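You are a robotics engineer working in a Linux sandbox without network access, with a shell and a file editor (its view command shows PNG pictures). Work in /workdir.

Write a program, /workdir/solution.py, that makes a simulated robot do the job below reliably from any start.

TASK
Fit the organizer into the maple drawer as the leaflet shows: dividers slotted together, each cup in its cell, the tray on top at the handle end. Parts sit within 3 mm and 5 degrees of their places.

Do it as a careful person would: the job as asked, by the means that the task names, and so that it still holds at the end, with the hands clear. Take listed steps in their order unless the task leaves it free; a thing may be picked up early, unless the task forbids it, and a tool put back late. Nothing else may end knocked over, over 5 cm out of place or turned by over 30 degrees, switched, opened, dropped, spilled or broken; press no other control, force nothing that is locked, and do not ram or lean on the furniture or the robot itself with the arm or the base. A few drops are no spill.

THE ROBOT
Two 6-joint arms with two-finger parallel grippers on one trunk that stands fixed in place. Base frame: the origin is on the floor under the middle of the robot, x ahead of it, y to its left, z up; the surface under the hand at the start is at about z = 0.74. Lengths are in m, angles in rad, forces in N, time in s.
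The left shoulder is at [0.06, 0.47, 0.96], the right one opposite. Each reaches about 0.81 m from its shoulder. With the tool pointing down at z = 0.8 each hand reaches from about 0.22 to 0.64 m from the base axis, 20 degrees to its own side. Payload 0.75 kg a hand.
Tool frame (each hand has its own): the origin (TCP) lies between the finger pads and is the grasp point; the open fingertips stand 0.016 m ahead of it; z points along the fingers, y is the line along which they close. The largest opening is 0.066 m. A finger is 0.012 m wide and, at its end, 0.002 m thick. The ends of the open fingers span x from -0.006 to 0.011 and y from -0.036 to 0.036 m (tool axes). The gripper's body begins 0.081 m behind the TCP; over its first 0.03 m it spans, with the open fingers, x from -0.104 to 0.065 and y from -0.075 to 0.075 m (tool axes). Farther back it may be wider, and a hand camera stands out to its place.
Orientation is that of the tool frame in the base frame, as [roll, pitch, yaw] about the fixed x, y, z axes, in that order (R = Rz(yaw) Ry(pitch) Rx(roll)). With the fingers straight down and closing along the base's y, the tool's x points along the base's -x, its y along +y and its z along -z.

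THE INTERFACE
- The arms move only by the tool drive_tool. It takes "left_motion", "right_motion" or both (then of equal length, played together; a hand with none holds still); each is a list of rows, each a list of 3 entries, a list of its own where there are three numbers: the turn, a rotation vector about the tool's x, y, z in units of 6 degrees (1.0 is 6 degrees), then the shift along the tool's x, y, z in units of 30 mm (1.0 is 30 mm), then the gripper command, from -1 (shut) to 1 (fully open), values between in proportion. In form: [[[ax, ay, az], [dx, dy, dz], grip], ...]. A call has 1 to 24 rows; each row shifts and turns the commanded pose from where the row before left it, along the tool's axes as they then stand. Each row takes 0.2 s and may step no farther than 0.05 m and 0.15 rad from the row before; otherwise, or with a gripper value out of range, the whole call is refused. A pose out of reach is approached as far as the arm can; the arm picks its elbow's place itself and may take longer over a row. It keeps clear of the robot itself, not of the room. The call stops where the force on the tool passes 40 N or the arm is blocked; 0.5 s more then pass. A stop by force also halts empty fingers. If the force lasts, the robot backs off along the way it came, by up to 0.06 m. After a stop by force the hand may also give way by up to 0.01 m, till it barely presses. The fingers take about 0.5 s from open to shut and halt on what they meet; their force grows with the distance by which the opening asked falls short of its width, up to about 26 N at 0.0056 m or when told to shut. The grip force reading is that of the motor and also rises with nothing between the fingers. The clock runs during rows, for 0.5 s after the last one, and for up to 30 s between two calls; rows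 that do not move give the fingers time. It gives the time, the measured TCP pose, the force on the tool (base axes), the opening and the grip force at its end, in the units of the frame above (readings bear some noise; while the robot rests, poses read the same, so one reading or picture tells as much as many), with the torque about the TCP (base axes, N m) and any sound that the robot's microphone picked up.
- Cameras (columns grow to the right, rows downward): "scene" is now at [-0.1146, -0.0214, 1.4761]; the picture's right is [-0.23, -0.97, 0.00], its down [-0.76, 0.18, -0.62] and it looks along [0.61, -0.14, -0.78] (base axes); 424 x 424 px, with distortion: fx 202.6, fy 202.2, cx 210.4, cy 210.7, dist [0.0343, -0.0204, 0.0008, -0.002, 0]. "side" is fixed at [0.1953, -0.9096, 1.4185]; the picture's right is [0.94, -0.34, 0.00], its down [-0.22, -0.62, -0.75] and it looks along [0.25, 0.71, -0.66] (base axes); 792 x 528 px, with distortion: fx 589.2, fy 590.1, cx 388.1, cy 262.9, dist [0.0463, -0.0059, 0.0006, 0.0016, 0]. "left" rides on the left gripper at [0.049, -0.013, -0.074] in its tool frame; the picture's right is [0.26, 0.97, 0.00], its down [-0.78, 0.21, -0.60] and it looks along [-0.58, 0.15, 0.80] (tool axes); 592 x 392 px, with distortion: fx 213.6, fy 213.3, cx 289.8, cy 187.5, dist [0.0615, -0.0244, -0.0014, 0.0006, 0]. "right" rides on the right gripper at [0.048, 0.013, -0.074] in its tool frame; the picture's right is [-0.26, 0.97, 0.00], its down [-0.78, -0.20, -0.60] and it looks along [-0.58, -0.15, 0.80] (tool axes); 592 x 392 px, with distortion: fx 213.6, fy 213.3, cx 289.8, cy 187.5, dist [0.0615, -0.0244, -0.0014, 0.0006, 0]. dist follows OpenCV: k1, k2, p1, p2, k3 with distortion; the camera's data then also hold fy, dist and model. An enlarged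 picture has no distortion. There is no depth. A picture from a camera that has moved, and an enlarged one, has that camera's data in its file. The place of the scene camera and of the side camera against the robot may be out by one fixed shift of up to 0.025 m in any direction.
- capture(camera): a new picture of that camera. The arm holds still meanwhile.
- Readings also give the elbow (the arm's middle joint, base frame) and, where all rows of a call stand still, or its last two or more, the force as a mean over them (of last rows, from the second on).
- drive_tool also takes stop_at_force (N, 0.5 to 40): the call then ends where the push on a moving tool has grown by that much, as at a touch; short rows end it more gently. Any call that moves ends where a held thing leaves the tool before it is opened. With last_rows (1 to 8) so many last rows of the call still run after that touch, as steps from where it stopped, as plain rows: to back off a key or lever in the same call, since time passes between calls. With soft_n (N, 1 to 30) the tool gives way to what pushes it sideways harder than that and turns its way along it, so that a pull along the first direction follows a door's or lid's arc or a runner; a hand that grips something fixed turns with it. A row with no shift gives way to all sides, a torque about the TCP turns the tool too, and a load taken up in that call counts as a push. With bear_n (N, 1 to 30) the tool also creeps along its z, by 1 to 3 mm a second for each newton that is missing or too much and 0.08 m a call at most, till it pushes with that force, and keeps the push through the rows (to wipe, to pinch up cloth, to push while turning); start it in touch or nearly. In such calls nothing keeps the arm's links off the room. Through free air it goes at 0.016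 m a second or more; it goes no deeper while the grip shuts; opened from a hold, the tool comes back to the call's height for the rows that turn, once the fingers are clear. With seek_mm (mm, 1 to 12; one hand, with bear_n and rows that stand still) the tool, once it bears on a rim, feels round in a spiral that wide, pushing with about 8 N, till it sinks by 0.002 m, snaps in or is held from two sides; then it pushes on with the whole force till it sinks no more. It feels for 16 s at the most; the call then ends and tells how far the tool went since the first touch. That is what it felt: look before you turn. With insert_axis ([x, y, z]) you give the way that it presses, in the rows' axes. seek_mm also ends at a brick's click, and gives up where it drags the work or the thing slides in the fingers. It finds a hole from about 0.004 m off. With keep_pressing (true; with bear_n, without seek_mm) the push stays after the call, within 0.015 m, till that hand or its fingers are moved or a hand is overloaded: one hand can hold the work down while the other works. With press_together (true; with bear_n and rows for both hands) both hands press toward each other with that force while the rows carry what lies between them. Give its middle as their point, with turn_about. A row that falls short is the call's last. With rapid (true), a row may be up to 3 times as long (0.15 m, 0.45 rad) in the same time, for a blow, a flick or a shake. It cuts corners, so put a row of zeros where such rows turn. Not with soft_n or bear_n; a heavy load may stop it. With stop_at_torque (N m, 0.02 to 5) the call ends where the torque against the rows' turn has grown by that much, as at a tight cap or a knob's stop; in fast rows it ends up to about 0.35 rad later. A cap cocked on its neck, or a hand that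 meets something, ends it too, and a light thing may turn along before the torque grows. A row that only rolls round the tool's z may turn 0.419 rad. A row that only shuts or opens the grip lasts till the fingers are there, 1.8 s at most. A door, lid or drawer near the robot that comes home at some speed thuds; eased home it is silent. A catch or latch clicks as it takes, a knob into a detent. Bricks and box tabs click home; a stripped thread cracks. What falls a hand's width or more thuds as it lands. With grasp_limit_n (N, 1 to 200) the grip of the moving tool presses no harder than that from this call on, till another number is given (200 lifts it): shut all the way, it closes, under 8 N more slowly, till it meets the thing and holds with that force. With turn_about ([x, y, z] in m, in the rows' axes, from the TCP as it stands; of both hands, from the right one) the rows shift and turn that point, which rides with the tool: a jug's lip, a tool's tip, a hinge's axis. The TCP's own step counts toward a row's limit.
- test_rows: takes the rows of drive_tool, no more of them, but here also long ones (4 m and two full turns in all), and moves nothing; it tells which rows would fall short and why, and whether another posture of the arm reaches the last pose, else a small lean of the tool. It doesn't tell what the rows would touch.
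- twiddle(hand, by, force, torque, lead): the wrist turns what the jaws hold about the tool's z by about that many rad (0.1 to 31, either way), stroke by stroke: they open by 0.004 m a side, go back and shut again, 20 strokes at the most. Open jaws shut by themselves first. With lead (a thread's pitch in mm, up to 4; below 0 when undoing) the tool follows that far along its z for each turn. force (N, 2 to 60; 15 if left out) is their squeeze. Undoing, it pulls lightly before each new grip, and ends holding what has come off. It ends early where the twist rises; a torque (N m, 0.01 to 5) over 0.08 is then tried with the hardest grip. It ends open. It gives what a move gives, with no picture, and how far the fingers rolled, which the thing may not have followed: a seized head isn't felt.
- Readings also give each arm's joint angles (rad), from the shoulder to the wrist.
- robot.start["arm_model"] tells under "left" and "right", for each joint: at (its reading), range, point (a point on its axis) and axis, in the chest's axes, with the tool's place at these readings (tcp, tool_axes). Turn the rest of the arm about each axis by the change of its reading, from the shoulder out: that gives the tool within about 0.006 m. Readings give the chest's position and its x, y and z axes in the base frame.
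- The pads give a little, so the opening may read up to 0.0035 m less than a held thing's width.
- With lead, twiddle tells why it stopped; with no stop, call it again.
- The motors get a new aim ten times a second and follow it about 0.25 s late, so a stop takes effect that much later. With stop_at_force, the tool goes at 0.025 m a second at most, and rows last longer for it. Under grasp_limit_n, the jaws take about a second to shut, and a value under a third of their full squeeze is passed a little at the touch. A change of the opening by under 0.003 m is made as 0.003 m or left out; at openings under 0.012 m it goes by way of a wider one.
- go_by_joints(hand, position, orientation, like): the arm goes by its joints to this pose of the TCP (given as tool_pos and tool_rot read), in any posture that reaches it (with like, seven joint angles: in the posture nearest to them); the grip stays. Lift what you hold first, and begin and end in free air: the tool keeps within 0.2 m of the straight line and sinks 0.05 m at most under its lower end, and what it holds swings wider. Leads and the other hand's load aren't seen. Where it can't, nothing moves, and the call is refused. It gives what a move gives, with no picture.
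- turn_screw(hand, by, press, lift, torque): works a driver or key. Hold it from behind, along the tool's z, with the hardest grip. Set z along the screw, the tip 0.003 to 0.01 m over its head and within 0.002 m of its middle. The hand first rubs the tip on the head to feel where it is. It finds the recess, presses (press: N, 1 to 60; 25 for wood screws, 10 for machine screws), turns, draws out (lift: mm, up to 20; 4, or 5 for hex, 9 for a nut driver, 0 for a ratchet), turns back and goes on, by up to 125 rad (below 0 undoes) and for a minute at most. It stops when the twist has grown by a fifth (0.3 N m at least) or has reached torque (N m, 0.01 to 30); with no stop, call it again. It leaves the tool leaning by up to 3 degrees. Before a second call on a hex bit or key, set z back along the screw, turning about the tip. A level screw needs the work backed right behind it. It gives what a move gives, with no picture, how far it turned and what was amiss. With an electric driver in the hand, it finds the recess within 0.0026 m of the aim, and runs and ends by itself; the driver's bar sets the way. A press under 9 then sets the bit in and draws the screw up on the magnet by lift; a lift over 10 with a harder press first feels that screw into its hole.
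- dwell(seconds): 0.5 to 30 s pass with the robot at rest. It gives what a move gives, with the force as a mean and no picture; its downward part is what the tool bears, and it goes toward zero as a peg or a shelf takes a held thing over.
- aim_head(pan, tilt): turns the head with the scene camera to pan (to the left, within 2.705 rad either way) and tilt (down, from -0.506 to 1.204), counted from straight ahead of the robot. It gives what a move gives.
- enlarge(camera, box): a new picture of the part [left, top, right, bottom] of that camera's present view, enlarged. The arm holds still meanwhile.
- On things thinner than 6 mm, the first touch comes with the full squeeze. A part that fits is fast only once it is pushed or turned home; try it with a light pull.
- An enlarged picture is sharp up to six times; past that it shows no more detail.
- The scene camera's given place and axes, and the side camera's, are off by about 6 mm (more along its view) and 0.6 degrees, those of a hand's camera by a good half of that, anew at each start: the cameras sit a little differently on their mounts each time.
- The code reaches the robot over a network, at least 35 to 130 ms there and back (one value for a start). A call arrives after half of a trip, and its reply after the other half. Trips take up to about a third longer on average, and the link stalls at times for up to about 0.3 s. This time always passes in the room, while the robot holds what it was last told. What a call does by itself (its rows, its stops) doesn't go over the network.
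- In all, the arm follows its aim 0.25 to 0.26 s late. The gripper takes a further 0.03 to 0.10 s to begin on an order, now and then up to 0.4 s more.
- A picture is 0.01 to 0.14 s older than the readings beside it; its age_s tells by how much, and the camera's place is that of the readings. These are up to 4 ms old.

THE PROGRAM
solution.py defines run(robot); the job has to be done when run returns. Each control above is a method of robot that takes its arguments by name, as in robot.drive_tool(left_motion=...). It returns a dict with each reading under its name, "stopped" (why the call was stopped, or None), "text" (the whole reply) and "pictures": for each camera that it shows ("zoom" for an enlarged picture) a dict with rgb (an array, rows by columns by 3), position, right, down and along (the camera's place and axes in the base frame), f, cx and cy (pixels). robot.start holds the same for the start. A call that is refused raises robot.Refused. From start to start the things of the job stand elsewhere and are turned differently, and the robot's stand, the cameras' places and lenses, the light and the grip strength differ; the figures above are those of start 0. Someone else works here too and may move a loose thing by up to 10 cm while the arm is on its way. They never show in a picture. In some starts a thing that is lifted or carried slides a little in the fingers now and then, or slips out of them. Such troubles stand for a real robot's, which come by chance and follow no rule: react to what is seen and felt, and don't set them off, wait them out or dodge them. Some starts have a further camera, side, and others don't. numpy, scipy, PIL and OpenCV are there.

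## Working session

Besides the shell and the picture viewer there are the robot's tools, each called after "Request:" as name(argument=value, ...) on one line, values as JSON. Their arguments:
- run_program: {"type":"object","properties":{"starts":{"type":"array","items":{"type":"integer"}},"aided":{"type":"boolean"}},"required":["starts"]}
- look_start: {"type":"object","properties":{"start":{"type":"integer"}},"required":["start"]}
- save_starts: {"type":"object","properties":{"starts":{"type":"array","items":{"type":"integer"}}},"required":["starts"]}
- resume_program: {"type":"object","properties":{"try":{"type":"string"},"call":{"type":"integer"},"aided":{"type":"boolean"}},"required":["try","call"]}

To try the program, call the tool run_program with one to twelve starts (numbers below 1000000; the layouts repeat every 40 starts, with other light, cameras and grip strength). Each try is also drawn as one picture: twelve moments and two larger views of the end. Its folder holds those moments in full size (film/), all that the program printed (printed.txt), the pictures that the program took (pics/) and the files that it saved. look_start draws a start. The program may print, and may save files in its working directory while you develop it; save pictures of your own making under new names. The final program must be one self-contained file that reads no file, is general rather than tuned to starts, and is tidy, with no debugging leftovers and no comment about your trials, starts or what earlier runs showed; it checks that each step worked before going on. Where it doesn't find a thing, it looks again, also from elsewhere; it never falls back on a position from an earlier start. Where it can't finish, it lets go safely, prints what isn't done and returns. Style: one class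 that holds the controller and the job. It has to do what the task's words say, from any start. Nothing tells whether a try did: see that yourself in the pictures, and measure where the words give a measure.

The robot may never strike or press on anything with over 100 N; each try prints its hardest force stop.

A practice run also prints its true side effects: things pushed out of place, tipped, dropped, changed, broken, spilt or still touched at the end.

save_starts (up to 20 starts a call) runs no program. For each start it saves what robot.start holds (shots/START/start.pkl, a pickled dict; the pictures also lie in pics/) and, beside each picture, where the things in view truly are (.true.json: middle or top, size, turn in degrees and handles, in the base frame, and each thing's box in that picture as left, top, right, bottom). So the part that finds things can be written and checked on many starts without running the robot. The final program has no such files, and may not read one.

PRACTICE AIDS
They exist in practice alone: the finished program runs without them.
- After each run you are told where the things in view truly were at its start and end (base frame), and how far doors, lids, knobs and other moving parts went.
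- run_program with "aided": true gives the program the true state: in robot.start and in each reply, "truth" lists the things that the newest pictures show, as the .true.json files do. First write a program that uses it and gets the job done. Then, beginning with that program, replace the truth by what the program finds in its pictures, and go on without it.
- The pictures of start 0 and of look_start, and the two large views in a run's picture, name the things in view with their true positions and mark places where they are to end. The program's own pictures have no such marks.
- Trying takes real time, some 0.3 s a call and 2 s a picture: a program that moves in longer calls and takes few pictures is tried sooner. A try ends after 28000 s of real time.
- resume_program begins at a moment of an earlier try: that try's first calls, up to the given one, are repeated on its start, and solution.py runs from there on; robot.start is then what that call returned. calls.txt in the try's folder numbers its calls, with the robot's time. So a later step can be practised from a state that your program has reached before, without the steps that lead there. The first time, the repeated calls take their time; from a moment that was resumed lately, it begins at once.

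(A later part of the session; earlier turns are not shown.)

```bash
cd /workdir && cat src/b_wsearch.py src/c_arm.py
```

```text
def overhead(view, known, material, grid=3 * MM):
    """The changes of colour and of a material's tint, by direction, as they would be seen looking straight down."""
    eye, axes = view.pose[:3, 3], np.array([[0, -1, 0], [-1, 0, 0], [0, 0, -1.0]])
    (near, far), (right, left) = WORK_AREA + [-0.3, 0.4]
    above = Record(pose=frame(eye, axes), f=(eye[2] - TABLE_Z) / grid, centre=np.array([left - eye[1], far - eye[0]]) / grid)
    above.free = np.ones((int((far - near) / grid), int((left - right) / grid)), np.uint8)
    pixels = np.dstack(np.indices(above.free.shape)[::-1])
    ground = eye + np.dstack([(pixels - above.centre) / above.f, above.free]) * (eye[2] - TABLE_Z) @ axes
    source = project(view, ground)[0]
    free = cv2.erode(sample(view.free * (view.rgb.max(2) > 0), source), np.ones((5, 5)))
    look = sample(cv2.GaussianBlur(view.look, (0, 0), 0.6), source)
    table = (free > 0) & (np.abs(ground[..., :2] - WORK_AREA.mean(1)) < 0.4 * np.ptp(WORK_AREA, axis=1)).all(2)
    look -= np.median(look[table], 0) if table.any() else 0
    tint = cv2.inRange(look, *map(np.array, TINTS[material])) / 255
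    look = cv2.GaussianBlur(np.dstack([look / LOOK_SPREAD, tint]).astype(np.float32), (0, 0), 0.7)
    for shape, pose in known:
        cv2.fillConvexPoly(free, cv2.convexHull(project(above, apply(pose, shape.points))[0].astype(np.int32)), 0)
    steps = [1.5 * np.array([np.cos(turn), np.sin(turn)]) for turn in np.arange(16) * np.pi / 8]
    above.changes = np.array([sample(look, pixels + step) - sample(look, pixels - step) for step in steps]) * free[..., None]
    above.changes[..., :3] /= np.sqrt((above.changes[..., :3] ** 2).sum(3, keepdims=True) + 0.15)
    above.material = material
    return above


def scan(view, group, area, turns, reach=30):
    """Scores and level poses, within an area, at which a group of bodies that stand together may be."""
    windows = np.lib.stride_tricks.sliding_window_view(view.changes, (2 * reach + 1,) * 2, (1, 2))
    height = np.mean([apply(pose, shape.corners)[:, 2].max() for shape, pose in group])
    grid = (view.pose[2, 3] - TABLE_Z - 0.7 * height) / view.f
    span = 2 * reach * grid
    cells = [(low + high + span * np.arange(1 - count, count, 2)) / 2 for low, high in area for count in [np.ceil((high - low) / span)]]
    found = []
    for x, y, yaws in product(*cells, np.array_split(turns, max(int(np.ptp(turns) / 0.35), 1))):
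        middle = flat(x, y, TABLE_Z, yaws.mean())
        e = outline(view, [(shape, middle @ pose) for shape, pose in group], [], 3, clean=False)
        e = pick(e, slice(None, None, len(e.point) // 130 + 1))
        change = e.change / LOOK_SPREAD
        change /= np.sqrt((change ** 2).sum(1, keepdims=True) + 0.25)
        change = np.c_[change, np.diff((e.sides == view.material).astype(int))].astype(np.float32)
        for yaw in yaws if len(change) else ():
            u, v = np.round(project(view, apply(flat(x, y, TABLE_Z, yaw) @ inv(middle), e.point))[0].T).astype(int) - reach
            way = np.round((np.arctan2(*e.normal.T[::-1]) - yaw + yaws.mean()) * 8 / np.pi).astype(int) % 16
            score = np.tensordot(change, windows[way, v.clip(0, windows.shape[1] - 1), u.clip(0, windows.shape[2] - 1)], 2)
            row, column = np.unravel_index(score.argmax(), score.shape)
            found.append((score.max() / len(change), flat(x - (row - reach) * grid, y - (column - reach) * grid, TABLE_Z, yaw)))
    return found


def spots(found, count=4, each=5):
    """The best of scored poses, without near repeats, in bunches by their place."""
    bunches = []
    for score, pose in sorted(found, key=lambda entry: -entry[0])[:150]:
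        bunch = next((bunch for bunch in bunches if np.linalg.norm(bunch.poses[0][:3, 3] - pose[:3, 3]) < 0.06), None)
        if bunch is None:
            bunches.append(Record(score=score, poses=[pose]))
        elif score > 0.75 * bunch.score and all(np.abs(offset(pose, other) / spread(20, 15)).max() > 1 for other in bunch.poses):
            bunch.poses.append(pose)
    return [bunch.poses[:each] for bunch in bunches[:count]]


# ---------------------------------------------------------------- arms

JOINTS = [0, 1, 3, 4, 5, 6]
FINGERTIP = np.array([5, 0, 16]) * MM
FULL_OPENING = 0.066


def links(chain, angles):
    """How each of the six links has moved from where it is with all joints at zero."""
    turns = rot((angles[..., None] * chain.axes).reshape(-1, 3)).reshape(*angles.shape, 3, 3)
    poses = np.zeros((*angles.shape, 4, 4))
    poses[..., :3, :3], poses[..., 3, 3] = turns, 1
    poses[..., :3, 3] = chain.points - (turns @ chain.points[..., None])[..., 0]
    for k in range(1, 6):
        poses[..., k, :, :] = poses[..., k - 1, :, :] @ poses[..., k, :, :]
    return poses


def forward(chain, angles):
    return links(chain, angles)[..., 5, :, :] @ chain.tool


def screws(chain, angles):
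    """The joints' axes as twists about the base frame's origin, in columns."""
    poses = links(chain, angles)
    axes = (poses[:, :3, :3] @ chain.axes[..., None])[..., 0]
    return np.c_[np.cross(apply(poses, chain.points[:, None])[:, 0], axes), axes].T


def make_chain(model, chest):
    axes, points, angles, limits = (np.array(model[key])[JOINTS] for key in ("axis", "point", "at", "range"))
    chain = Record(axes=axes / np.linalg.norm(axes, axis=1, keepdims=True), points=points + chest)
    back = links(chain, -angles)
    return Record(axes=(back[:, :3, :3] @ chain.axes[..., None])[..., 0], limits=limits,
                  points=apply(back, chain.points[:, None])[:, 0],
                  tool=back[5] @ frame(model["tcp"] + chest, rot(rotvec(np.transpose(model["tool_axes"])))))


def inverse(chain, poses):
    """The joint angles, elbow up, for tool poses; the elbow is straight where they are out of reach."""
    shoulder, elbow, wrist = chain.points[[1, 2, 4]]
    motion = (poses @ inv(chain.tool)).reshape(-1, 4, 4)
    x, y, z = (apply(motion, wrist[None])[:, 0] - shoulder).T
    upper, lower = elbow - shoulder, wrist - elbow
    a, b = np.linalg.norm(upper), np.linalg.norm(lower)
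    bend = np.arccos(np.clip((x * x + y * y + z * z - a * a - b * b) / (2 * a * b), -1, 1))
    rise = np.arctan2(np.hypot(x, y), z) - np.arctan2(b * np.sin(bend), a + b * np.cos(bend))
    angles = np.zeros((len(motion), 6))
    angles[:, 0] = np.arctan2(y, x) * np.sign(chain.axes[0, 2])
    angles[:, 1] = rise - np.arctan2(upper[0], upper[2])
    angles[:, 2] = rise + bend - np.arctan2(lower[0], lower[2]) - angles[:, 1]
    basis = np.c_[chain.axes[3], chain.axes[4], np.cross(chain.axes[3], chain.axes[4])]
    rest = basis.T @ np.swapaxes(links(chain, angles)[:, 2, :3, :3], 1, 2) @ motion[:, :3, :3] @ basis
    angles[:, 3] = np.arctan2(rest[:, 1, 0], -rest[:, 2, 0])
    angles[:, 4] = np.arccos(np.clip(rest[:, 0, 0], -1, 1))
    angles[:, 5] = np.arctan2(rest[:, 0, 1], rest[:, 0, 2]) * np.sign(chain.axes[5] @ chain.axes[3])
    return angles.reshape(*poses.shape[:-2], 6)


def strain(chain, angles):
    """How awkward a posture is; infinite near the ends of the joints' travel or of the reach."""
    low, high = chain.limits.T + [[0.08], [-0.08]]
    low[2], low[3], high[3], low[4] = 0.5, -2.0, 2.0, 0.25
    cost = (np.maximum(1.0 - angles[..., 2], 0) / 0.35) ** 2 + 0.3 * angles[..., 3] ** 2 + 4 * np.maximum(np.abs(angles[..., 5]) - 2.6, 0) ** 2
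    return np.where(((angles > low) & (angles < high)).all(-1), cost, np.inf)


def wedge(near, far, gap=6):
    """Points on the hull of two rectangles (x span, y span, z), given in mm."""
    ends = np.array([[[x, y, z] for x in xs for y in ys] for xs, ys, z in (near, far)], float).reshape(2, 2, 2, 3)
    counts = [int(np.linalg.norm(np.diff(ends, axis=k), axis=-1).max() / gap) + 2 for k in range(3)]
    grid = np.array(list(product(*(np.linspace(0, 1, count) for count in counts))))
    weights = np.stack([1 - grid, grid], 2)[(grid % 1 == 0).any(1)]
    return np.einsum("na,nb,nc,abci->ni", weights[:, 0], weights[:, 1], weights[:, 2], ends) * MM


FINGER = [wedge(((0, 10), (0, 2), 16), ((-11, 17), (3, 14), -13), 7),
          wedge(((-11, 17), (3, 14), -13), ((-23, 24), (6, 26), -42), 11),
          wedge(((-26, 27), (6, 27), -42), ((-28, 29), (8, 28), -78), 15)]
PALM = [wedge(((-21, 21), (-77, 77), -78), ((-21, 21), (-77, 77), -104), 16),
        wedge(((-39, 33), (-30, 30), -87), ((-39, 25), (-30, 30), -220), 25),
        wedge(((-104, -96), (-22, 22), -95), ((-114, -39), (-22, 22), -122), 20),
        wedge(((-114, -39), (-22, 22), -122), ((-85, -39), (-22, 22), -142), 25)]
LENS = wedge(((50, 60), (3, 23), -69), ((36, 68), (3, 23), -90), 15)


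def gripper(hand, opening):
    """The gripper's convex pieces as points in the tool's frame."""
    fingers = [(piece + [0, opening / 2, 0]) * [1, side, 1] for piece in FINGER for side in (-1, 1)]
    return fingers + PALM + [LENS * [1, 1 if hand == "right" else -1, 1]]


def gripper_points(hand, opening):
    """The gripper's points and the room that each is to be given."""
    points = np.vstack(gripper(hand, opening))
    return points, np.interp(points[:, 2], [-0.08, 0.0], [8 * MM, 2 * MM])


def limbs(chain, angles):
    """Points along the middle of the upper arm and the forearm."""
    poses = links(chain, angles)
    shoulder, elbow, wrist = (apply(poses[..., k, :, :], chain.points[k:k + 1]) for k in (1, 2, 4))
    share = np.linspace(0, 1, 8)[:, None]
    return np.concatenate([shoulder + share * (elbow - shoulder), elbow + share * (wrist - elbow)], -2)


def pointing(position, target, roll=0.0):
    """The tool's pose with its fingers toward a target."""
    way = np.subtract(target, position)
    axis = np.cross(-UP, way)
    lean = axis / np.linalg.norm(axis) * np.arctan2(np.linalg.norm(axis), -way[2])
    return frame(position, rot(lean) @ np.diag([-1.0, 1, -1]) @ rot(UP * roll))


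def distance(points, bodies, far=0.03):
    """Each point's distance from the nearest body, negative inside, and `far` at the most."""
    result = np.full(points.shape[:-1], far)
    for shape, pose in bodies:
        local = apply(inv(pose), points)
        near = ((local > shape.low.min(0) - far) & (local < shape.high.max(0) + far)).all(-1)
        local, best = local[near], result[near]
        for low, high in zip(shape.low, shape.high):
            out = np.maximum(low - local, local - high)
            best = np.minimum(best, np.linalg.norm(np.maximum(out, 0), axis=1) + np.minimum(out.max(1), 0))
        result[near] = best
    return result


def block(x, y, z):
    return Record(low=np.array([[x[0], y[0], z[0]]]), high=np.array([[x[1], y[1], z[1]]])), np.eye(4)


# ---------------------------------------------------------------- grasps and places

def make_grasps(kind):
    """Every way to hold a part: the tool's pose in the part's frame, the width held, the opening to come with, a cost."""
    x, y, z = np.eye(3)
    leans = np.arange(-50, 51, 5)
    places = []  # the fingertips' place, the closing axis, the side that the hand comes from, width, opening
    if kind in DIVIDERS:
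        half = SHAPES[kind].high[:, 0].max() / MM
        for a in np.arange(-140, 141, 10):
            if abs(a) < half - 10 and all(abs(a - slot) > 9 for slot in (CROSS_SLOTS if kind == "long" else LONG_SLOTS)):
                places.append(((a, 0, 17), y, z, 6, 26))
                if a % 20 == 0:
                    places += [((a, 0, 23), y, -z, 6, 26)] + [((a, -1.5 * s, 20), z, s * y, 40, 60) for s in (-1, 1)]
    elif kind == "tray":
        for a in np.arange(-80, 81, 20):
            places += [((0, a, 9), x, z, 56, 66), ((0, a, 13), x, -z, 56, 66)]
            places += [((26 * s, a, 11), x, z, 4, 22) for s in (-1, 1)]
            places += [((14 * s, a, 11), z, s * x, 22, 44) for s in (-1, 1)]
    else:
        for across, other in ((x, y), (y, x)):
            places += [(44 * z, across, z, 55, 66), (16 * z, across, -z, 53, 66)]
            places += [(44 * z + 26 * s * across + a * other, across, z, 3, 22) for s in (-1, 1) for a in (-8, 0, 8)]
            places += [(25 * z + 8 * s * other, across, s * other, 54, 66) for s in (-1, 1)]
    found = []
    for (tip, closing, side, width, opening), flip in product(places, (-1, 1)):
        axes = np.c_[np.cross(flip * closing, -side), flip * closing, -side] @ rot(np.outer(leans * DEG, y))
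        poses = np.array([frame(np.array(tip) * MM, turned) for turned in axes]) @ frame(-FINGERTIP)
        free = distance(apply(poses, gripper_points("left", opening * MM)[0]), [(SHAPES[kind], np.eye(4))], 2 * MM).min(1) > MM
        lever = np.hypot(*tip[:2]) * SHAPES[kind].corners.max() / 0.008
        cost = (leans / 40) ** 2 + (lever * MM) ** 2 + 0.5 * (width < 5) + 3 * (side[2] < 0.5)
        found += [(pose, width * MM, opening * MM, own) for pose, own in zip(poses[free], cost[free])]
    return Record(**dict(zip(("pose", "width", "opening", "cost"), map(np.array, zip(*found)))))


def crowding(hand, few, many):
    """How much each of a few grasps by one hand (rows) is in the way of each of many by the other."""
    clouds = np.array([apply(pose, gripper_points(PARTNER[hand], opening)[0][::3]) for pose, opening in zip(many.pose, many.opening)])
    trees = [cKDTree(apply(pose, gripper_points(hand, opening)[0])) for pose, opening in zip(few.pose, few.opening)]
    gaps = np.array([tree.query(clouds, distance_upper_bound=0.05)[0].min(1) for tree in trees]).reshape(len(trees), len(clouds))
    return np.where(gaps > 0.02, (np.maximum(0.04 - gaps, 0) / 0.015) ** 2, np.inf)


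def cheapest(costs, count, limit=np.inf):
    order = np.argsort(costs)[:count]
    return order[costs[order] < limit]


def make_touches(kind, end):
    """Ways to set the shut fingertips on a divider's top near one end, in the form of grasps."""
    half = SHAPES[kind].high[:, 0].max()
    choices = np.array(list(product((0.4, 0.6, 0.8), (0, 0.3, 0.6), *[np.arange(8) * np.pi / 4] * 2)))
    poses = []
    for share, lean, way, roll in choices:
        axes = rot(lean * np.array([np.cos(way), np.sin(way), 0])) @ np.diag([-1.0, 1, -1]) @ rot(UP * roll)
        poses.append(frame((end * share * half, 0, 0.04), axes) @ frame(-FINGERTIP))
    cost = 3 * (1 - choices[:, 0]) + 4 * choices[:, 1] ** 2 + np.cos(choices[:, 3]) ** 2
    return Record(pose=np.array(poses), opening=np.zeros(len(poses)), cost=cost)


def attitudes(kind, fallen):
    """How a thing may rest on a level surface: upright, or rolled over about its length."""
    axis, step = np.eye(3)[int(kind == "tray")], 45 if kind in DIVIDERS else 90
    last = 360 if kind == "long" else 181
    turned = [frame(axes=rot(axis * angle * DEG)) for angle in (range(0, last, step) if fallen else [0])]
    base = 0 if kind in STANDS else 3 * MM
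    return [lifted(pose, base - apply(pose, SHAPES[kind].corners)[:, 2].min()) for pose in turned]


# Each part's kind and its place in the drawer, in the leaflet's order.
PLAN = {
    "first long divider": ("long", flat(0, -0.035, 0.008)),
    "second long divider": ("long", flat(0, 0.035, 0.008)),
    "first cross divider": ("cross", flat(0.085, 0, 0.008, 90 * DEG)),
    "second cross divider": ("cross", flat(0.020, 0, 0.008, 90 * DEG)),
    "white cup": ("white", flat(0.0525, 0.069, 0.008)),
    "blue cup": ("blue", flat(0.0525, -0.069, 0.008)),
    "tray": ("tray", flat(-0.100, 0, 0.048))}
DIVIDERS = ("long", "cross")
STANDS = {"drawer": np.array([(0.3, 0.7), (-0.35, 0.2)]), "rack": np.array([(0.3, 0.7), (0.0, 0.55)])}
HALF_TURNS = np.array([frame(0.02 * UP, rot(np.pi * axis)) @ frame(-0.02 * UP) for axis in np.eye(4)[:, 1:]])
SYMMETRY = {"drawer": 1, "rack": 1, "long": 1, "cross": 2, "white": 4, "blue": 4, "tray": 2}


def alike(kind, pose):
    """The poses in which a part looks as it does in this one."""
    return [pose @ flat(0, 0, 0, 2 * np.pi * k / SYMMETRY[kind]) for k in range(SYMMETRY[kind])]
```

```bash
cd /workdir && cat src/d_robot.py
```

```text
# ---------------------------------------------------------------- the robot at work

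# A joint stops short of its aim, and droops, by about this much (rad); the second row is per metre of reach.
FRICTION = np.array([[5.0, 2.0, 7.5, 2.3, 2.0, 6.5], [0, 27.0, 0, 0, 0, 0]]) * 1e-3
DROOP = np.array([[0, 0, 6.0, 0, 0, 0], [0, 50.0, 0, 0, 0, 0]]) * 1e-3
JOINT_ERROR = np.array([0.03, 0.025, 0.035, 0.06, 0.05, 0.04])
PLAY = spread(0.4, 0.17)
EMPTY = 1.2 * MM
BACK_OFF = frame((0, 0, -0.06))
CARRY = 0.125  # heights over the table
LINER_TOP = 0.048
HAND_OVER_COST = 3.0
TRIES = 8
WATCH_FROM = {"left": (0.34, 0.32, 1.10), "right": (0.34, -0.46, 1.10)}
TABLE_MIDDLE = (0.5, -0.08, TABLE_Z)


class Fitter:
    """Estimates where everything is, drives the arms, and does the job.

    A step that doesn't work out raises RuntimeError; `work` then tries again from what it sees."""

    def __init__(self, robot):
        self.robot = robot
        start = robot.start
        self.lens = start["pictures"]
        self.kind = {"drawer": "drawer", "rack": "rack", **{name: kind for name, (kind, _) in PLAN.items()}}
        self.grasps = {kind: make_grasps(kind) for kind, _ in PLAN.values()}
        self.chain = {hand: make_chain(start["arm_model"][hand], np.array(start["chest position"])) for hand in HANDS}
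        self.angles, self.width, self.grip, self.aim, self.trim, self.doubt = {}, {}, {}, {}, {}, {}
        self.opening = dict.fromkeys(HANDS, FULL_OPENING)
        self.note(start)
        nodes = ["scene camera", *self.kind] + [hand + part for hand in HANDS for part in ("", " joints", " camera")]
        self.slot = {name: slice(6 * k, 6 * k + 6) for k, name in enumerate(nodes)}
        self.covariance = np.zeros((6 * len(nodes),) * 2)
        self.parent, self.local, self.slack, self.mount = {}, {}, {}, {}
        for hand in HANDS:
            self.slack[hand], self.trim[hand], self.doubt[hand] = np.zeros(6), np.zeros((2, 6)), np.eye(18) * 0.003 ** 2
            self.reckon_aim(hand)
            self.mount[hand] = inv(forward(self.chain[hand], self.angles[hand])) @ camera_pose(self.lens[hand])
            self.set(hand, hand + " joints", self.pose(hand + " joints"), PLAY)
            self.set(hand + " camera", hand, self.pose(hand) @ self.mount[hand], spread(2.5, 0.25))
            self.covariance[self.slot[hand + " joints"], self.slot[hand + " joints"]] = np.diag(JOINT_ERROR ** 2)
        self.lost = {"drawer", "rack", "white cup", "blue cup", "tray"}
        for name in self.lost:
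            self.set(name, None, frame(TABLE_MIDDLE), np.zeros(6))
        for name, slot in zip(PLAN, (21, 63, -63, -21)):
            self.set(name, "rack", self.pose("rack") @ flat(0, slot * MM, 6 * MM), spread([2, 0.4, 0.2], [1.2, 0.1, 0.3]))
        self.keep_out = [block((-1, 2), (-2, 2), (0, TABLE_Z - 2 * MM)), block((-1, 0.185), (-2, 2), (0, 0.84))]
        self.eyes, self.focus, self.attempt = ["scene"], TABLE_MIDDLE, 0

    # ------------------------------------------------------------ the estimate: a tree of poses

    def pose(self, name):
        if name is None:
            return np.eye(4)
        if name.endswith(" joints"):
            hand = name.split()[0]
            return forward(self.chain[hand], self.angles[hand] + self.slack[hand])
        return self.pose(self.parent[name]) @ self.local[name]

    def influence(self, name):
        """How the errors of the state move a node, as twists about the base frame's origin."""
        if name is None:
            return np.zeros((6, len(self.covariance)))
        result = self.influence(self.parent.get(name))
        if name.endswith(" joints"):
            hand = name.split()[0]
            result[:, self.slot[name]] = screws(self.chain[hand], self.angles[hand] + self.slack[hand])
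        else:
            result[:, self.slot[name]] = adjoint(self.pose(name))
        return result

    def set(self, name, parent, pose, deviations, about=None):
        """Starts a node afresh at a pose, riding on a parent."""
        self.parent[name], self.local[name] = parent, inv(self.pose(parent)) @ pose
        self.covariance[self.slot[name]] = self.covariance[:, self.slot[name]] = 0
        self.loosen(name, deviations, about)

    def loosen(self, name, deviations, about=None):
        """Allows that a node has moved, along and about the axes of the given pose or its own."""
        root = np.diag(deviations) if about is None else adjoint(inv(self.pose(name)) @ about) * deviations
        self.covariance[self.slot[name], self.slot[name]] += root @ root.T

    def correct(self, change):
        for name, slot in self.slot.items():
            if name in self.local:
                self.local[name] = self.local[name] @ nudge(np.eye(4), change[slot])
            elif name.endswith(" joints"):
                self.slack[name.split()[0]] += change[slot]

    def estimate(self):
        return deepcopy({key: vars(self)[key] for key in ("parent", "local", "slack", "covariance")})

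    def restore(self, estimate):
        vars(self).update(deepcopy(estimate))

    def forget(self, name):
        self.set(name, None, self.pose(name), np.zeros(6))
        self.lost.add(name)

    def known(self, *but):
        return [name for name in self.kind if name not in but and not {name, self.parent[name]} & self.lost]

    def riders(self, parent):
        return [name for name in PLAN if self.parent[name] == parent]

    def bodies(self, names):
        return [(SHAPES[self.kind[name]], self.pose(name)) for name in names]

    def corners(self, *names):
        return np.vstack([apply(pose, shape.corners) for shape, pose in self.bodies(names)])

    # ------------------------------------------------------------ looking

    def whole_view(self, camera):
        lens = self.lens[camera]
        return Record(pose=self.pose(camera + " camera"), f=lens["f"], centre=np.array([lens["cx"], lens["cy"]]),
                      size=np.array(lens["rgb"].shape[1::-1]))

    def shoot(self, camera, box=None):
        """A picture, or an enlarged part of one."""
        if box is None:
            picture = self.robot.capture(camera=camera)["pictures"][camera]
        else:
            picture = self.robot.enlarge(camera=camera, box=np.round(box).astype(int).tolist())["pictures"]["zoom"]
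        if camera in HANDS:
            self.angles[camera] = inverse(self.chain[camera], camera_pose(picture) @ inv(self.mount[camera]))
        return picture

    def close_ups(self, points):
        """Pictures enlarged to the given points, from every camera that faces them."""
        pictures = {}
        for camera in self.eyes:
            whole = self.whole_view(camera)
            pixels = project(whole, points)[0].clip(0, whole.size)
            if np.ptp(pixels, axis=0).min() > 4:
                half = np.clip(((np.ptp(pixels, axis=0) + 12) / whole.size).max(), 1 / 6, 1) * whole.size / 2
                middle = np.clip((pixels.min(0) + pixels.max(0)) / 2, half, whole.size - half)
                pictures[camera] = self.shoot(camera, np.r_[middle - half, middle + half])
        return pictures

    def panorama(self):
        """The whole work area, enlarged."""
        whole = self.whole_view("scene")
        middles = project(whole, [(0.5, y, TABLE_Z + 0.02) for y in (0.3, -0.08, -0.45)])[0].round().clip(64, whole.size - 64)
        return stitch([self.shoot("scene", np.r_[middle - 64, middle + 64]) for middle in middles])

    def view(self, camera, picture):
        """The picture, seen from where the camera truly is, with the robot's own parts struck out."""
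        view = make_view(picture)
        view.pose = self.pose(camera + " camera")
        ball = 0.045 * np.vstack([np.eye(3), -np.eye(3)])
        for hand in HANDS:
            pieces = [apply(self.pose(hand), piece) for piece in gripper(hand, self.width[hand])]
            if hand == camera:
                pieces = pieces[:2 * len(FINGER)]
            else:
                pieces += [(limb[:, None] + ball).reshape(-1, 3) for limb in np.split(limbs(self.chain[hand], self.angles[hand]), 2)]
            for piece in pieces:
                pixels, depth = project(view, piece)
                if (depth > 0.008).any():
                    hull = cv2.convexHull(pixels[depth > 0.008].clip(-9000, 9000).astype(np.int32))
                    cv2.fillConvexPoly(view.free, hull, 0)
                    cv2.polylines(view.free, [hull], True, 0, 1 + int(2 * MM * view.f / max(depth.max(), 0.1)))
        return view

    def measure(self, camera, view, names, reach=40):
        """Corrects the estimate by a view. Gives the share and number of each thing's edge points, and the merit of the match."""
        shares, merit = {}, {}
        for attempt in range(3):
            view.pose, eye = self.pose(camera + " camera"), self.influence(camera + " camera")
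            slope = np.vstack([adjoint(frame(-self.pose(name)[:3, 3])) @ (self.influence(name) - eye) for name in names])
            prior = slope @ self.covariance @ slope.T + 1e-10 * np.eye(len(slope))
            found = fit(view, self.bodies(names), self.bodies(self.known(*names)), prior, reach)
            if found is None:
                break
            shares.update(zip(names, zip(found.share, found.count)))
            confirmed = [name for name, share, count in zip(names, found.share, found.count) if share > CONFIRMED or count < 10]
            if len(confirmed) < len(names):
                names = confirmed
                if names:
                    continue
                break
            gain, merit = self.covariance @ slope.T, dict(zip(names, found.merit))
            self.correct(gain @ np.linalg.solve(prior, found.twist))
            if attempt < 2 and np.abs(found.twist.reshape(-1, 6) / spread(12, 1.5)).max() > 1:
                reach = 3
                continue
            self.covariance -= gain @ np.linalg.solve(np.eye(len(slope)) + found.information @ prior, found.information) @ gain.T
            self.covariance = (self.covariance + self.covariance.T) / 2
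            break
        return shares, merit

    def weigh(self, pictures, names, guesses, reach=40):
        """Tries guesses about the first of these things on pictures, and keeps the first that no later one clearly beats.

        Gives for each thing the share of its edges that the pictures show."""
        views = [(camera, self.view(camera, picture)) for camera, picture in pictures.items()]
        start, best = self.estimate(), None
        for guess in guesses:
            self.restore(start)
            guess()
            views.sort(key=lambda entry: -len(outline(entry[1], self.bodies(names[:1]), self.bodies(self.known(names[0]))).point))
            results = [self.measure(camera, view, names, reach) for camera, view in views]
            merit = sum(merits.get(name, 0) for _, merits in results for name in [names[0], *self.riders(names[0])])
            if best is None or merit > 1.05 * best.merit + 2:
                best = Record(merit=merit, results=results, estimate=self.estimate())
        self.restore(best.estimate)
        if self.kind[names[0]] in DIVIDERS:
            self.orient(names[0], views)
        seen = {name: np.array([(0, 2)] + [shares[name] for shares, _ in best.results if name in shares]).T for name in names}
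        return {name: np.average(shares, weights=np.minimum(counts, 50)) for name, (shares, counts) in seen.items()}

    def orient(self, name, views):
        """A divider's outline is the same either way round and either way up; only its slots tell which it is."""
        poses, votes = self.pose(name) @ HALF_TURNS, np.array([4.0, 0, 0, 0])
        for camera, view in views:
            view.pose = self.pose(camera + " camera")
            votes += [slots_shown(view, (SHAPES[self.kind[name]], pose), self.bodies(self.known(name))) for pose in poses]
        if votes.argmax():
            self.set(name, self.parent[name], poses[votes.argmax()], spread(3, 2))
            if name not in self.lost:
                raise RuntimeError(f"the {name} is the other way round")

    def look(self, names, guesses):
        return self.weigh(self.close_ups(self.corners(*names)), names, guesses)

    # ------------------------------------------------------------ moving

    def note(self, reply):
        for hand in HANDS:
            turn = Rotation.from_euler("xyz", reply[hand + "_tool_rot"]).as_matrix()
            self.angles[hand] = inverse(self.chain[hand], frame(reply[hand + "_tool_pos"], turn))
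            self.width[hand] = reply[hand + "_grip_width"]

    def joints(self, hand, poses):
        """The joint readings at which the tool is truly at these poses."""
        return inverse(self.chain[hand], poses @ inv(self.local[hand])) - self.slack[hand]

    def command(self, hand, postures, ways):
        """The poses to command so that joints which come these ways (-1 to 1) stop in these postures."""
        points = limbs(self.chain[hand], postures)
        reach = np.linalg.norm(points[..., -1, :2] - points[..., 0, :2], axis=-1, keepdims=True)
        droop, friction = (table[0] + reach * table[1] + trim for table, trim in zip((DROOP, FRICTION), self.trim[hand]))
        return forward(self.chain[hand], postures - droop + ways * np.maximum(friction, 0))

    def reckon_aim(self, hand):
        """Takes the commanded pose, which no reading gives, to be about where the arm rests."""
        self.aim[hand] = self.command(hand, self.angles[hand], 0)
        root = adjoint(frame(self.aim[hand][:3, 3])) * spread(6, 1)
        self.doubt[hand][:6] = self.doubt[hand][:, :6] = 0
        self.doubt[hand][:6, :6] = root @ root.T

    def learn(self, hand, goal, way, travel):
        """Corrects the reckoned aim, the droop and the friction by how far from its goal the arm has stopped."""
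        doubt = self.doubt[hand]
        doubt += np.diag(np.repeat([0, 0.003, 0.0012], 6) ** 2) * (0.05 + min(travel / 0.5, 1))
        slope = np.c_[np.linalg.pinv(screws(self.chain[hand], goal)), np.eye(6), -np.diag(way)]
        noise = np.diag((0.0025 + 0.02 * (1 - np.abs(way))) ** 2)
        gain = doubt @ slope.T @ np.linalg.inv(slope @ doubt @ slope.T + noise)
        change = (gain @ (self.angles[hand] - goal)).reshape(3, 6)
        doubt -= gain @ slope @ doubt
        self.aim[hand] = nudge(np.eye(4), change[0]) @ self.aim[hand]
        self.trim[hand] += change[1:]

    def drive(self, hand, aims):
        """Plays commanded poses as rows."""
        rows, before = [], self.angles[hand]
        for aim in aims:
            step = offset(np.eye(4), inv(self.aim[hand]) @ aim)
            count = int(max(np.linalg.norm(step[:3]) / 0.045, np.linalg.norm(step[3:]) / 0.14)) + 1
            for k in range(count):
                shift = rot(-step[3:] * k / count) @ step[:3] / count
                rows.append([(step[3:] / count / (6 * DEG)).tolist(), (shift / 0.03).tolist(), 2 * self.opening[hand] / FULL_OPENING - 1])
            self.aim[hand] = aim
        for first in range(0, len(rows), 24):
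            reply = self.robot.drive_tool(**{hand + "_motion": rows[first:first + 24]})
            self.note(reply)
            trouble = reply["stopped"] or ("out of reach" in reply["text"] and "the arm fell short")
            if trouble:
                self.reckon_aim(hand)
                break
        # The part of the arm's error that the joint offsets don't explain changes as the arm moves.
        kept, slot = np.exp(-0.03 - np.abs(self.angles[hand] - before).max() / 0.3), self.slot[hand]
        self.local[hand] = nudge(np.eye(4), kept * offset(np.eye(4), self.local[hand]))
        self.covariance[slot] *= kept
        self.covariance[:, slot] *= kept
        self.loosen(hand, PLAY * np.sqrt(1 - kept ** 2))
        for name in PLAN:
            if self.parent[name] in HANDS and self.width[self.parent[name]] < self.grip[self.parent[name]].width / 3:
                self.forget(name)
                trouble = "it slipped out of the fingers"
        if trouble:
            raise RuntimeError(trouble)

    def follow(self, hand, postures, free=True):
        """Leads the joints through postures, one to a row; learns from the result if nothing is touched."""
        steps = np.diff(np.vstack([self.angles[hand], postures]), axis=0)
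        travel = np.abs(steps).max(1, keepdims=True) + 1e-9
        ways = np.clip(steps / travel * travel.sum() / 1.2e-3, -1, 1)
        aims = self.command(hand, postures, ways)
        self.drive(hand, [*aims, aims[-1], aims[-1]])
        if free:
            moved = np.abs(steps[-3:].sum(0)) > 1.2e-3
            self.learn(hand, postures[-1], ways[-1] * moved, travel.sum())
        else:
            self.loosen("drawer", spread([1.2, 1.2, 0], [0, 0, 0.3]))

    def move(self, hand, goal, speed=0.07, free=True):
        """Takes the tool straight to a pose."""
        start = self.pose(hand)
        twist = offset(start, goal)
        count = int(max(np.linalg.norm(twist[:3]), 0.2 * np.linalg.norm(twist[3:])) / speed / 0.2) + 2
        self.follow(hand, self.joints(hand, np.array([nudge(start, twist * share) for share in eased(count)])), free)

    def steer(self, hand, goal, points, tolerance, tries=5):
        """Moves till points that ride with the tool are within a tolerance (mm, level and upright) of where the goal has them."""
        points = apply(inv(self.pose(hand)), points)
        for _ in range(tries):
            miss = (apply(goal, points) - apply(self.pose(hand), points)) / MM
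            if np.linalg.norm(miss / np.repeat(tolerance, (2, 1)), axis=1).max() < 1:
                break
            self.move(hand, goal)

    def jaws(self, hand, opening):
        if opening != self.opening[hand]:
            self.opening[hand] = opening
            self.drive(hand, [self.aim[hand]] * 2)

    def obstacles(self, *but):
        return self.keep_out + self.bodies(self.known(*but))

    def cloud(self, hand):
        """Points on the gripper and on what it holds, in the tool's frame."""
        parts = [apply(self.local[name], SHAPES[self.kind[name]].points[::8]) for name in self.riders(hand)]
        return np.vstack([gripper_points(hand, self.width[hand])[0], *parts])

    def clearance(self, hand, postures):
        """The least distance of the arm from everything else in each posture, up to 3 cm."""
        other = PARTNER[hand]
        points = apply(forward(self.chain[hand], postures + self.slack[hand]), self.cloud(hand))
        gap = distance(points, self.obstacles(*self.riders(hand))).min(-1)
        for theirs, room in ((apply(self.pose(other), self.cloud(other)), 0.0), (limbs(self.chain[other], self.angles[other]), 0.06)):
            tree = cKDTree(theirs)
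            for mine, own in ((points, 0.0), (limbs(self.chain[hand], postures), 0.06)):
                gap = np.minimum(gap, tree.query(mine, distance_upper_bound=0.03 + room + own)[0].min(-1) - room - own)
        return gap

    def travel(self, hand, goal):
        """Goes to a posture by a way that keeps clear of everything."""
        start, chain, shares = self.angles[hand], self.chain[hand], np.linspace(0, 1, 25)
        ends = self.clearance(hand, np.array([start, goal]))
        need = np.minimum(0.025, np.interp(shares, [0, 0.15, 0.85, 1], [ends[0] - MM, 0.025, 0.025, ends[1] - MM]))
        random = np.random.default_rng(0)
        middle = forward(chain, (start + goal) / 2)
        bends = [(start + goal) / 2]
        bends += [inverse(chain, nudge(middle, np.r_[-0.3 * rise, 0, rise, 0, 0, 0] + random.normal(size=6) * spread(400, 60) * rise))
                  for rise in np.linspace(0.03, 0.25, 60)]
        best = -np.inf, None
        for bend in bends:
            path = curve(start, bend, goal, shares)
            if np.isfinite(strain(chain, path[3:-3])).all():
                best = max(best, ((self.clearance(hand, path) - need).min(), bend), key=lambda entry: entry[0])
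                if best[0] >= 0:
                    break
        if best[0] < -0.018:
            raise RuntimeError("no free way for the arm")
        length = np.abs(np.diff(curve(start, best[1], goal, shares), axis=0) * [1.3, 1.3, 1.3, 1, 1, 0.7]).max(1).sum()
        self.follow(hand, curve(start, best[1], goal, eased(int(length / (0.085 if self.riders(hand) else 0.11)) + 3)))

    def retire(self, hand):
        """Takes a hand away from the work, to where its camera watches the point of interest."""
        rolls = np.linspace(-1.5, 1.5, 7)
        poses = np.array([pointing(WATCH_FROM[hand], self.focus, roll) for roll in rolls]) @ frame(axes=rot([0, 0.22, 0]))
        postures = inverse(self.chain[hand], poses)
        posture = postures[np.argmin(strain(self.chain[hand], postures) + 0.1 * rolls ** 2)]
        if np.abs(self.angles[hand] - posture).max() > 0.12:
            if self.riders(hand):
                self.lift(hand)
            elif self.pose(hand)[2, 3] < TABLE_Z + CARRY or self.clearance(hand, self.angles[hand][None])[0] < 0.02:
                self.move(hand, self.pose(hand) @ BACK_OFF)
            self.travel(hand, posture)
        if not self.riders(hand):
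            self.jaws(hand, FULL_OPENING)

    def attend(self, point, hands=HANDS):
        self.focus = point
        for hand in hands:
            self.retire(hand)

    def lift(self, hand):
        """Raises what a hand holds clear of everything on the table."""
        rise = TABLE_Z + CARRY - self.corners(*self.riders(hand))[:, 2].min()
        if rise > 0.01:
            self.move(hand, lifted(self.pose(hand), rise))
```

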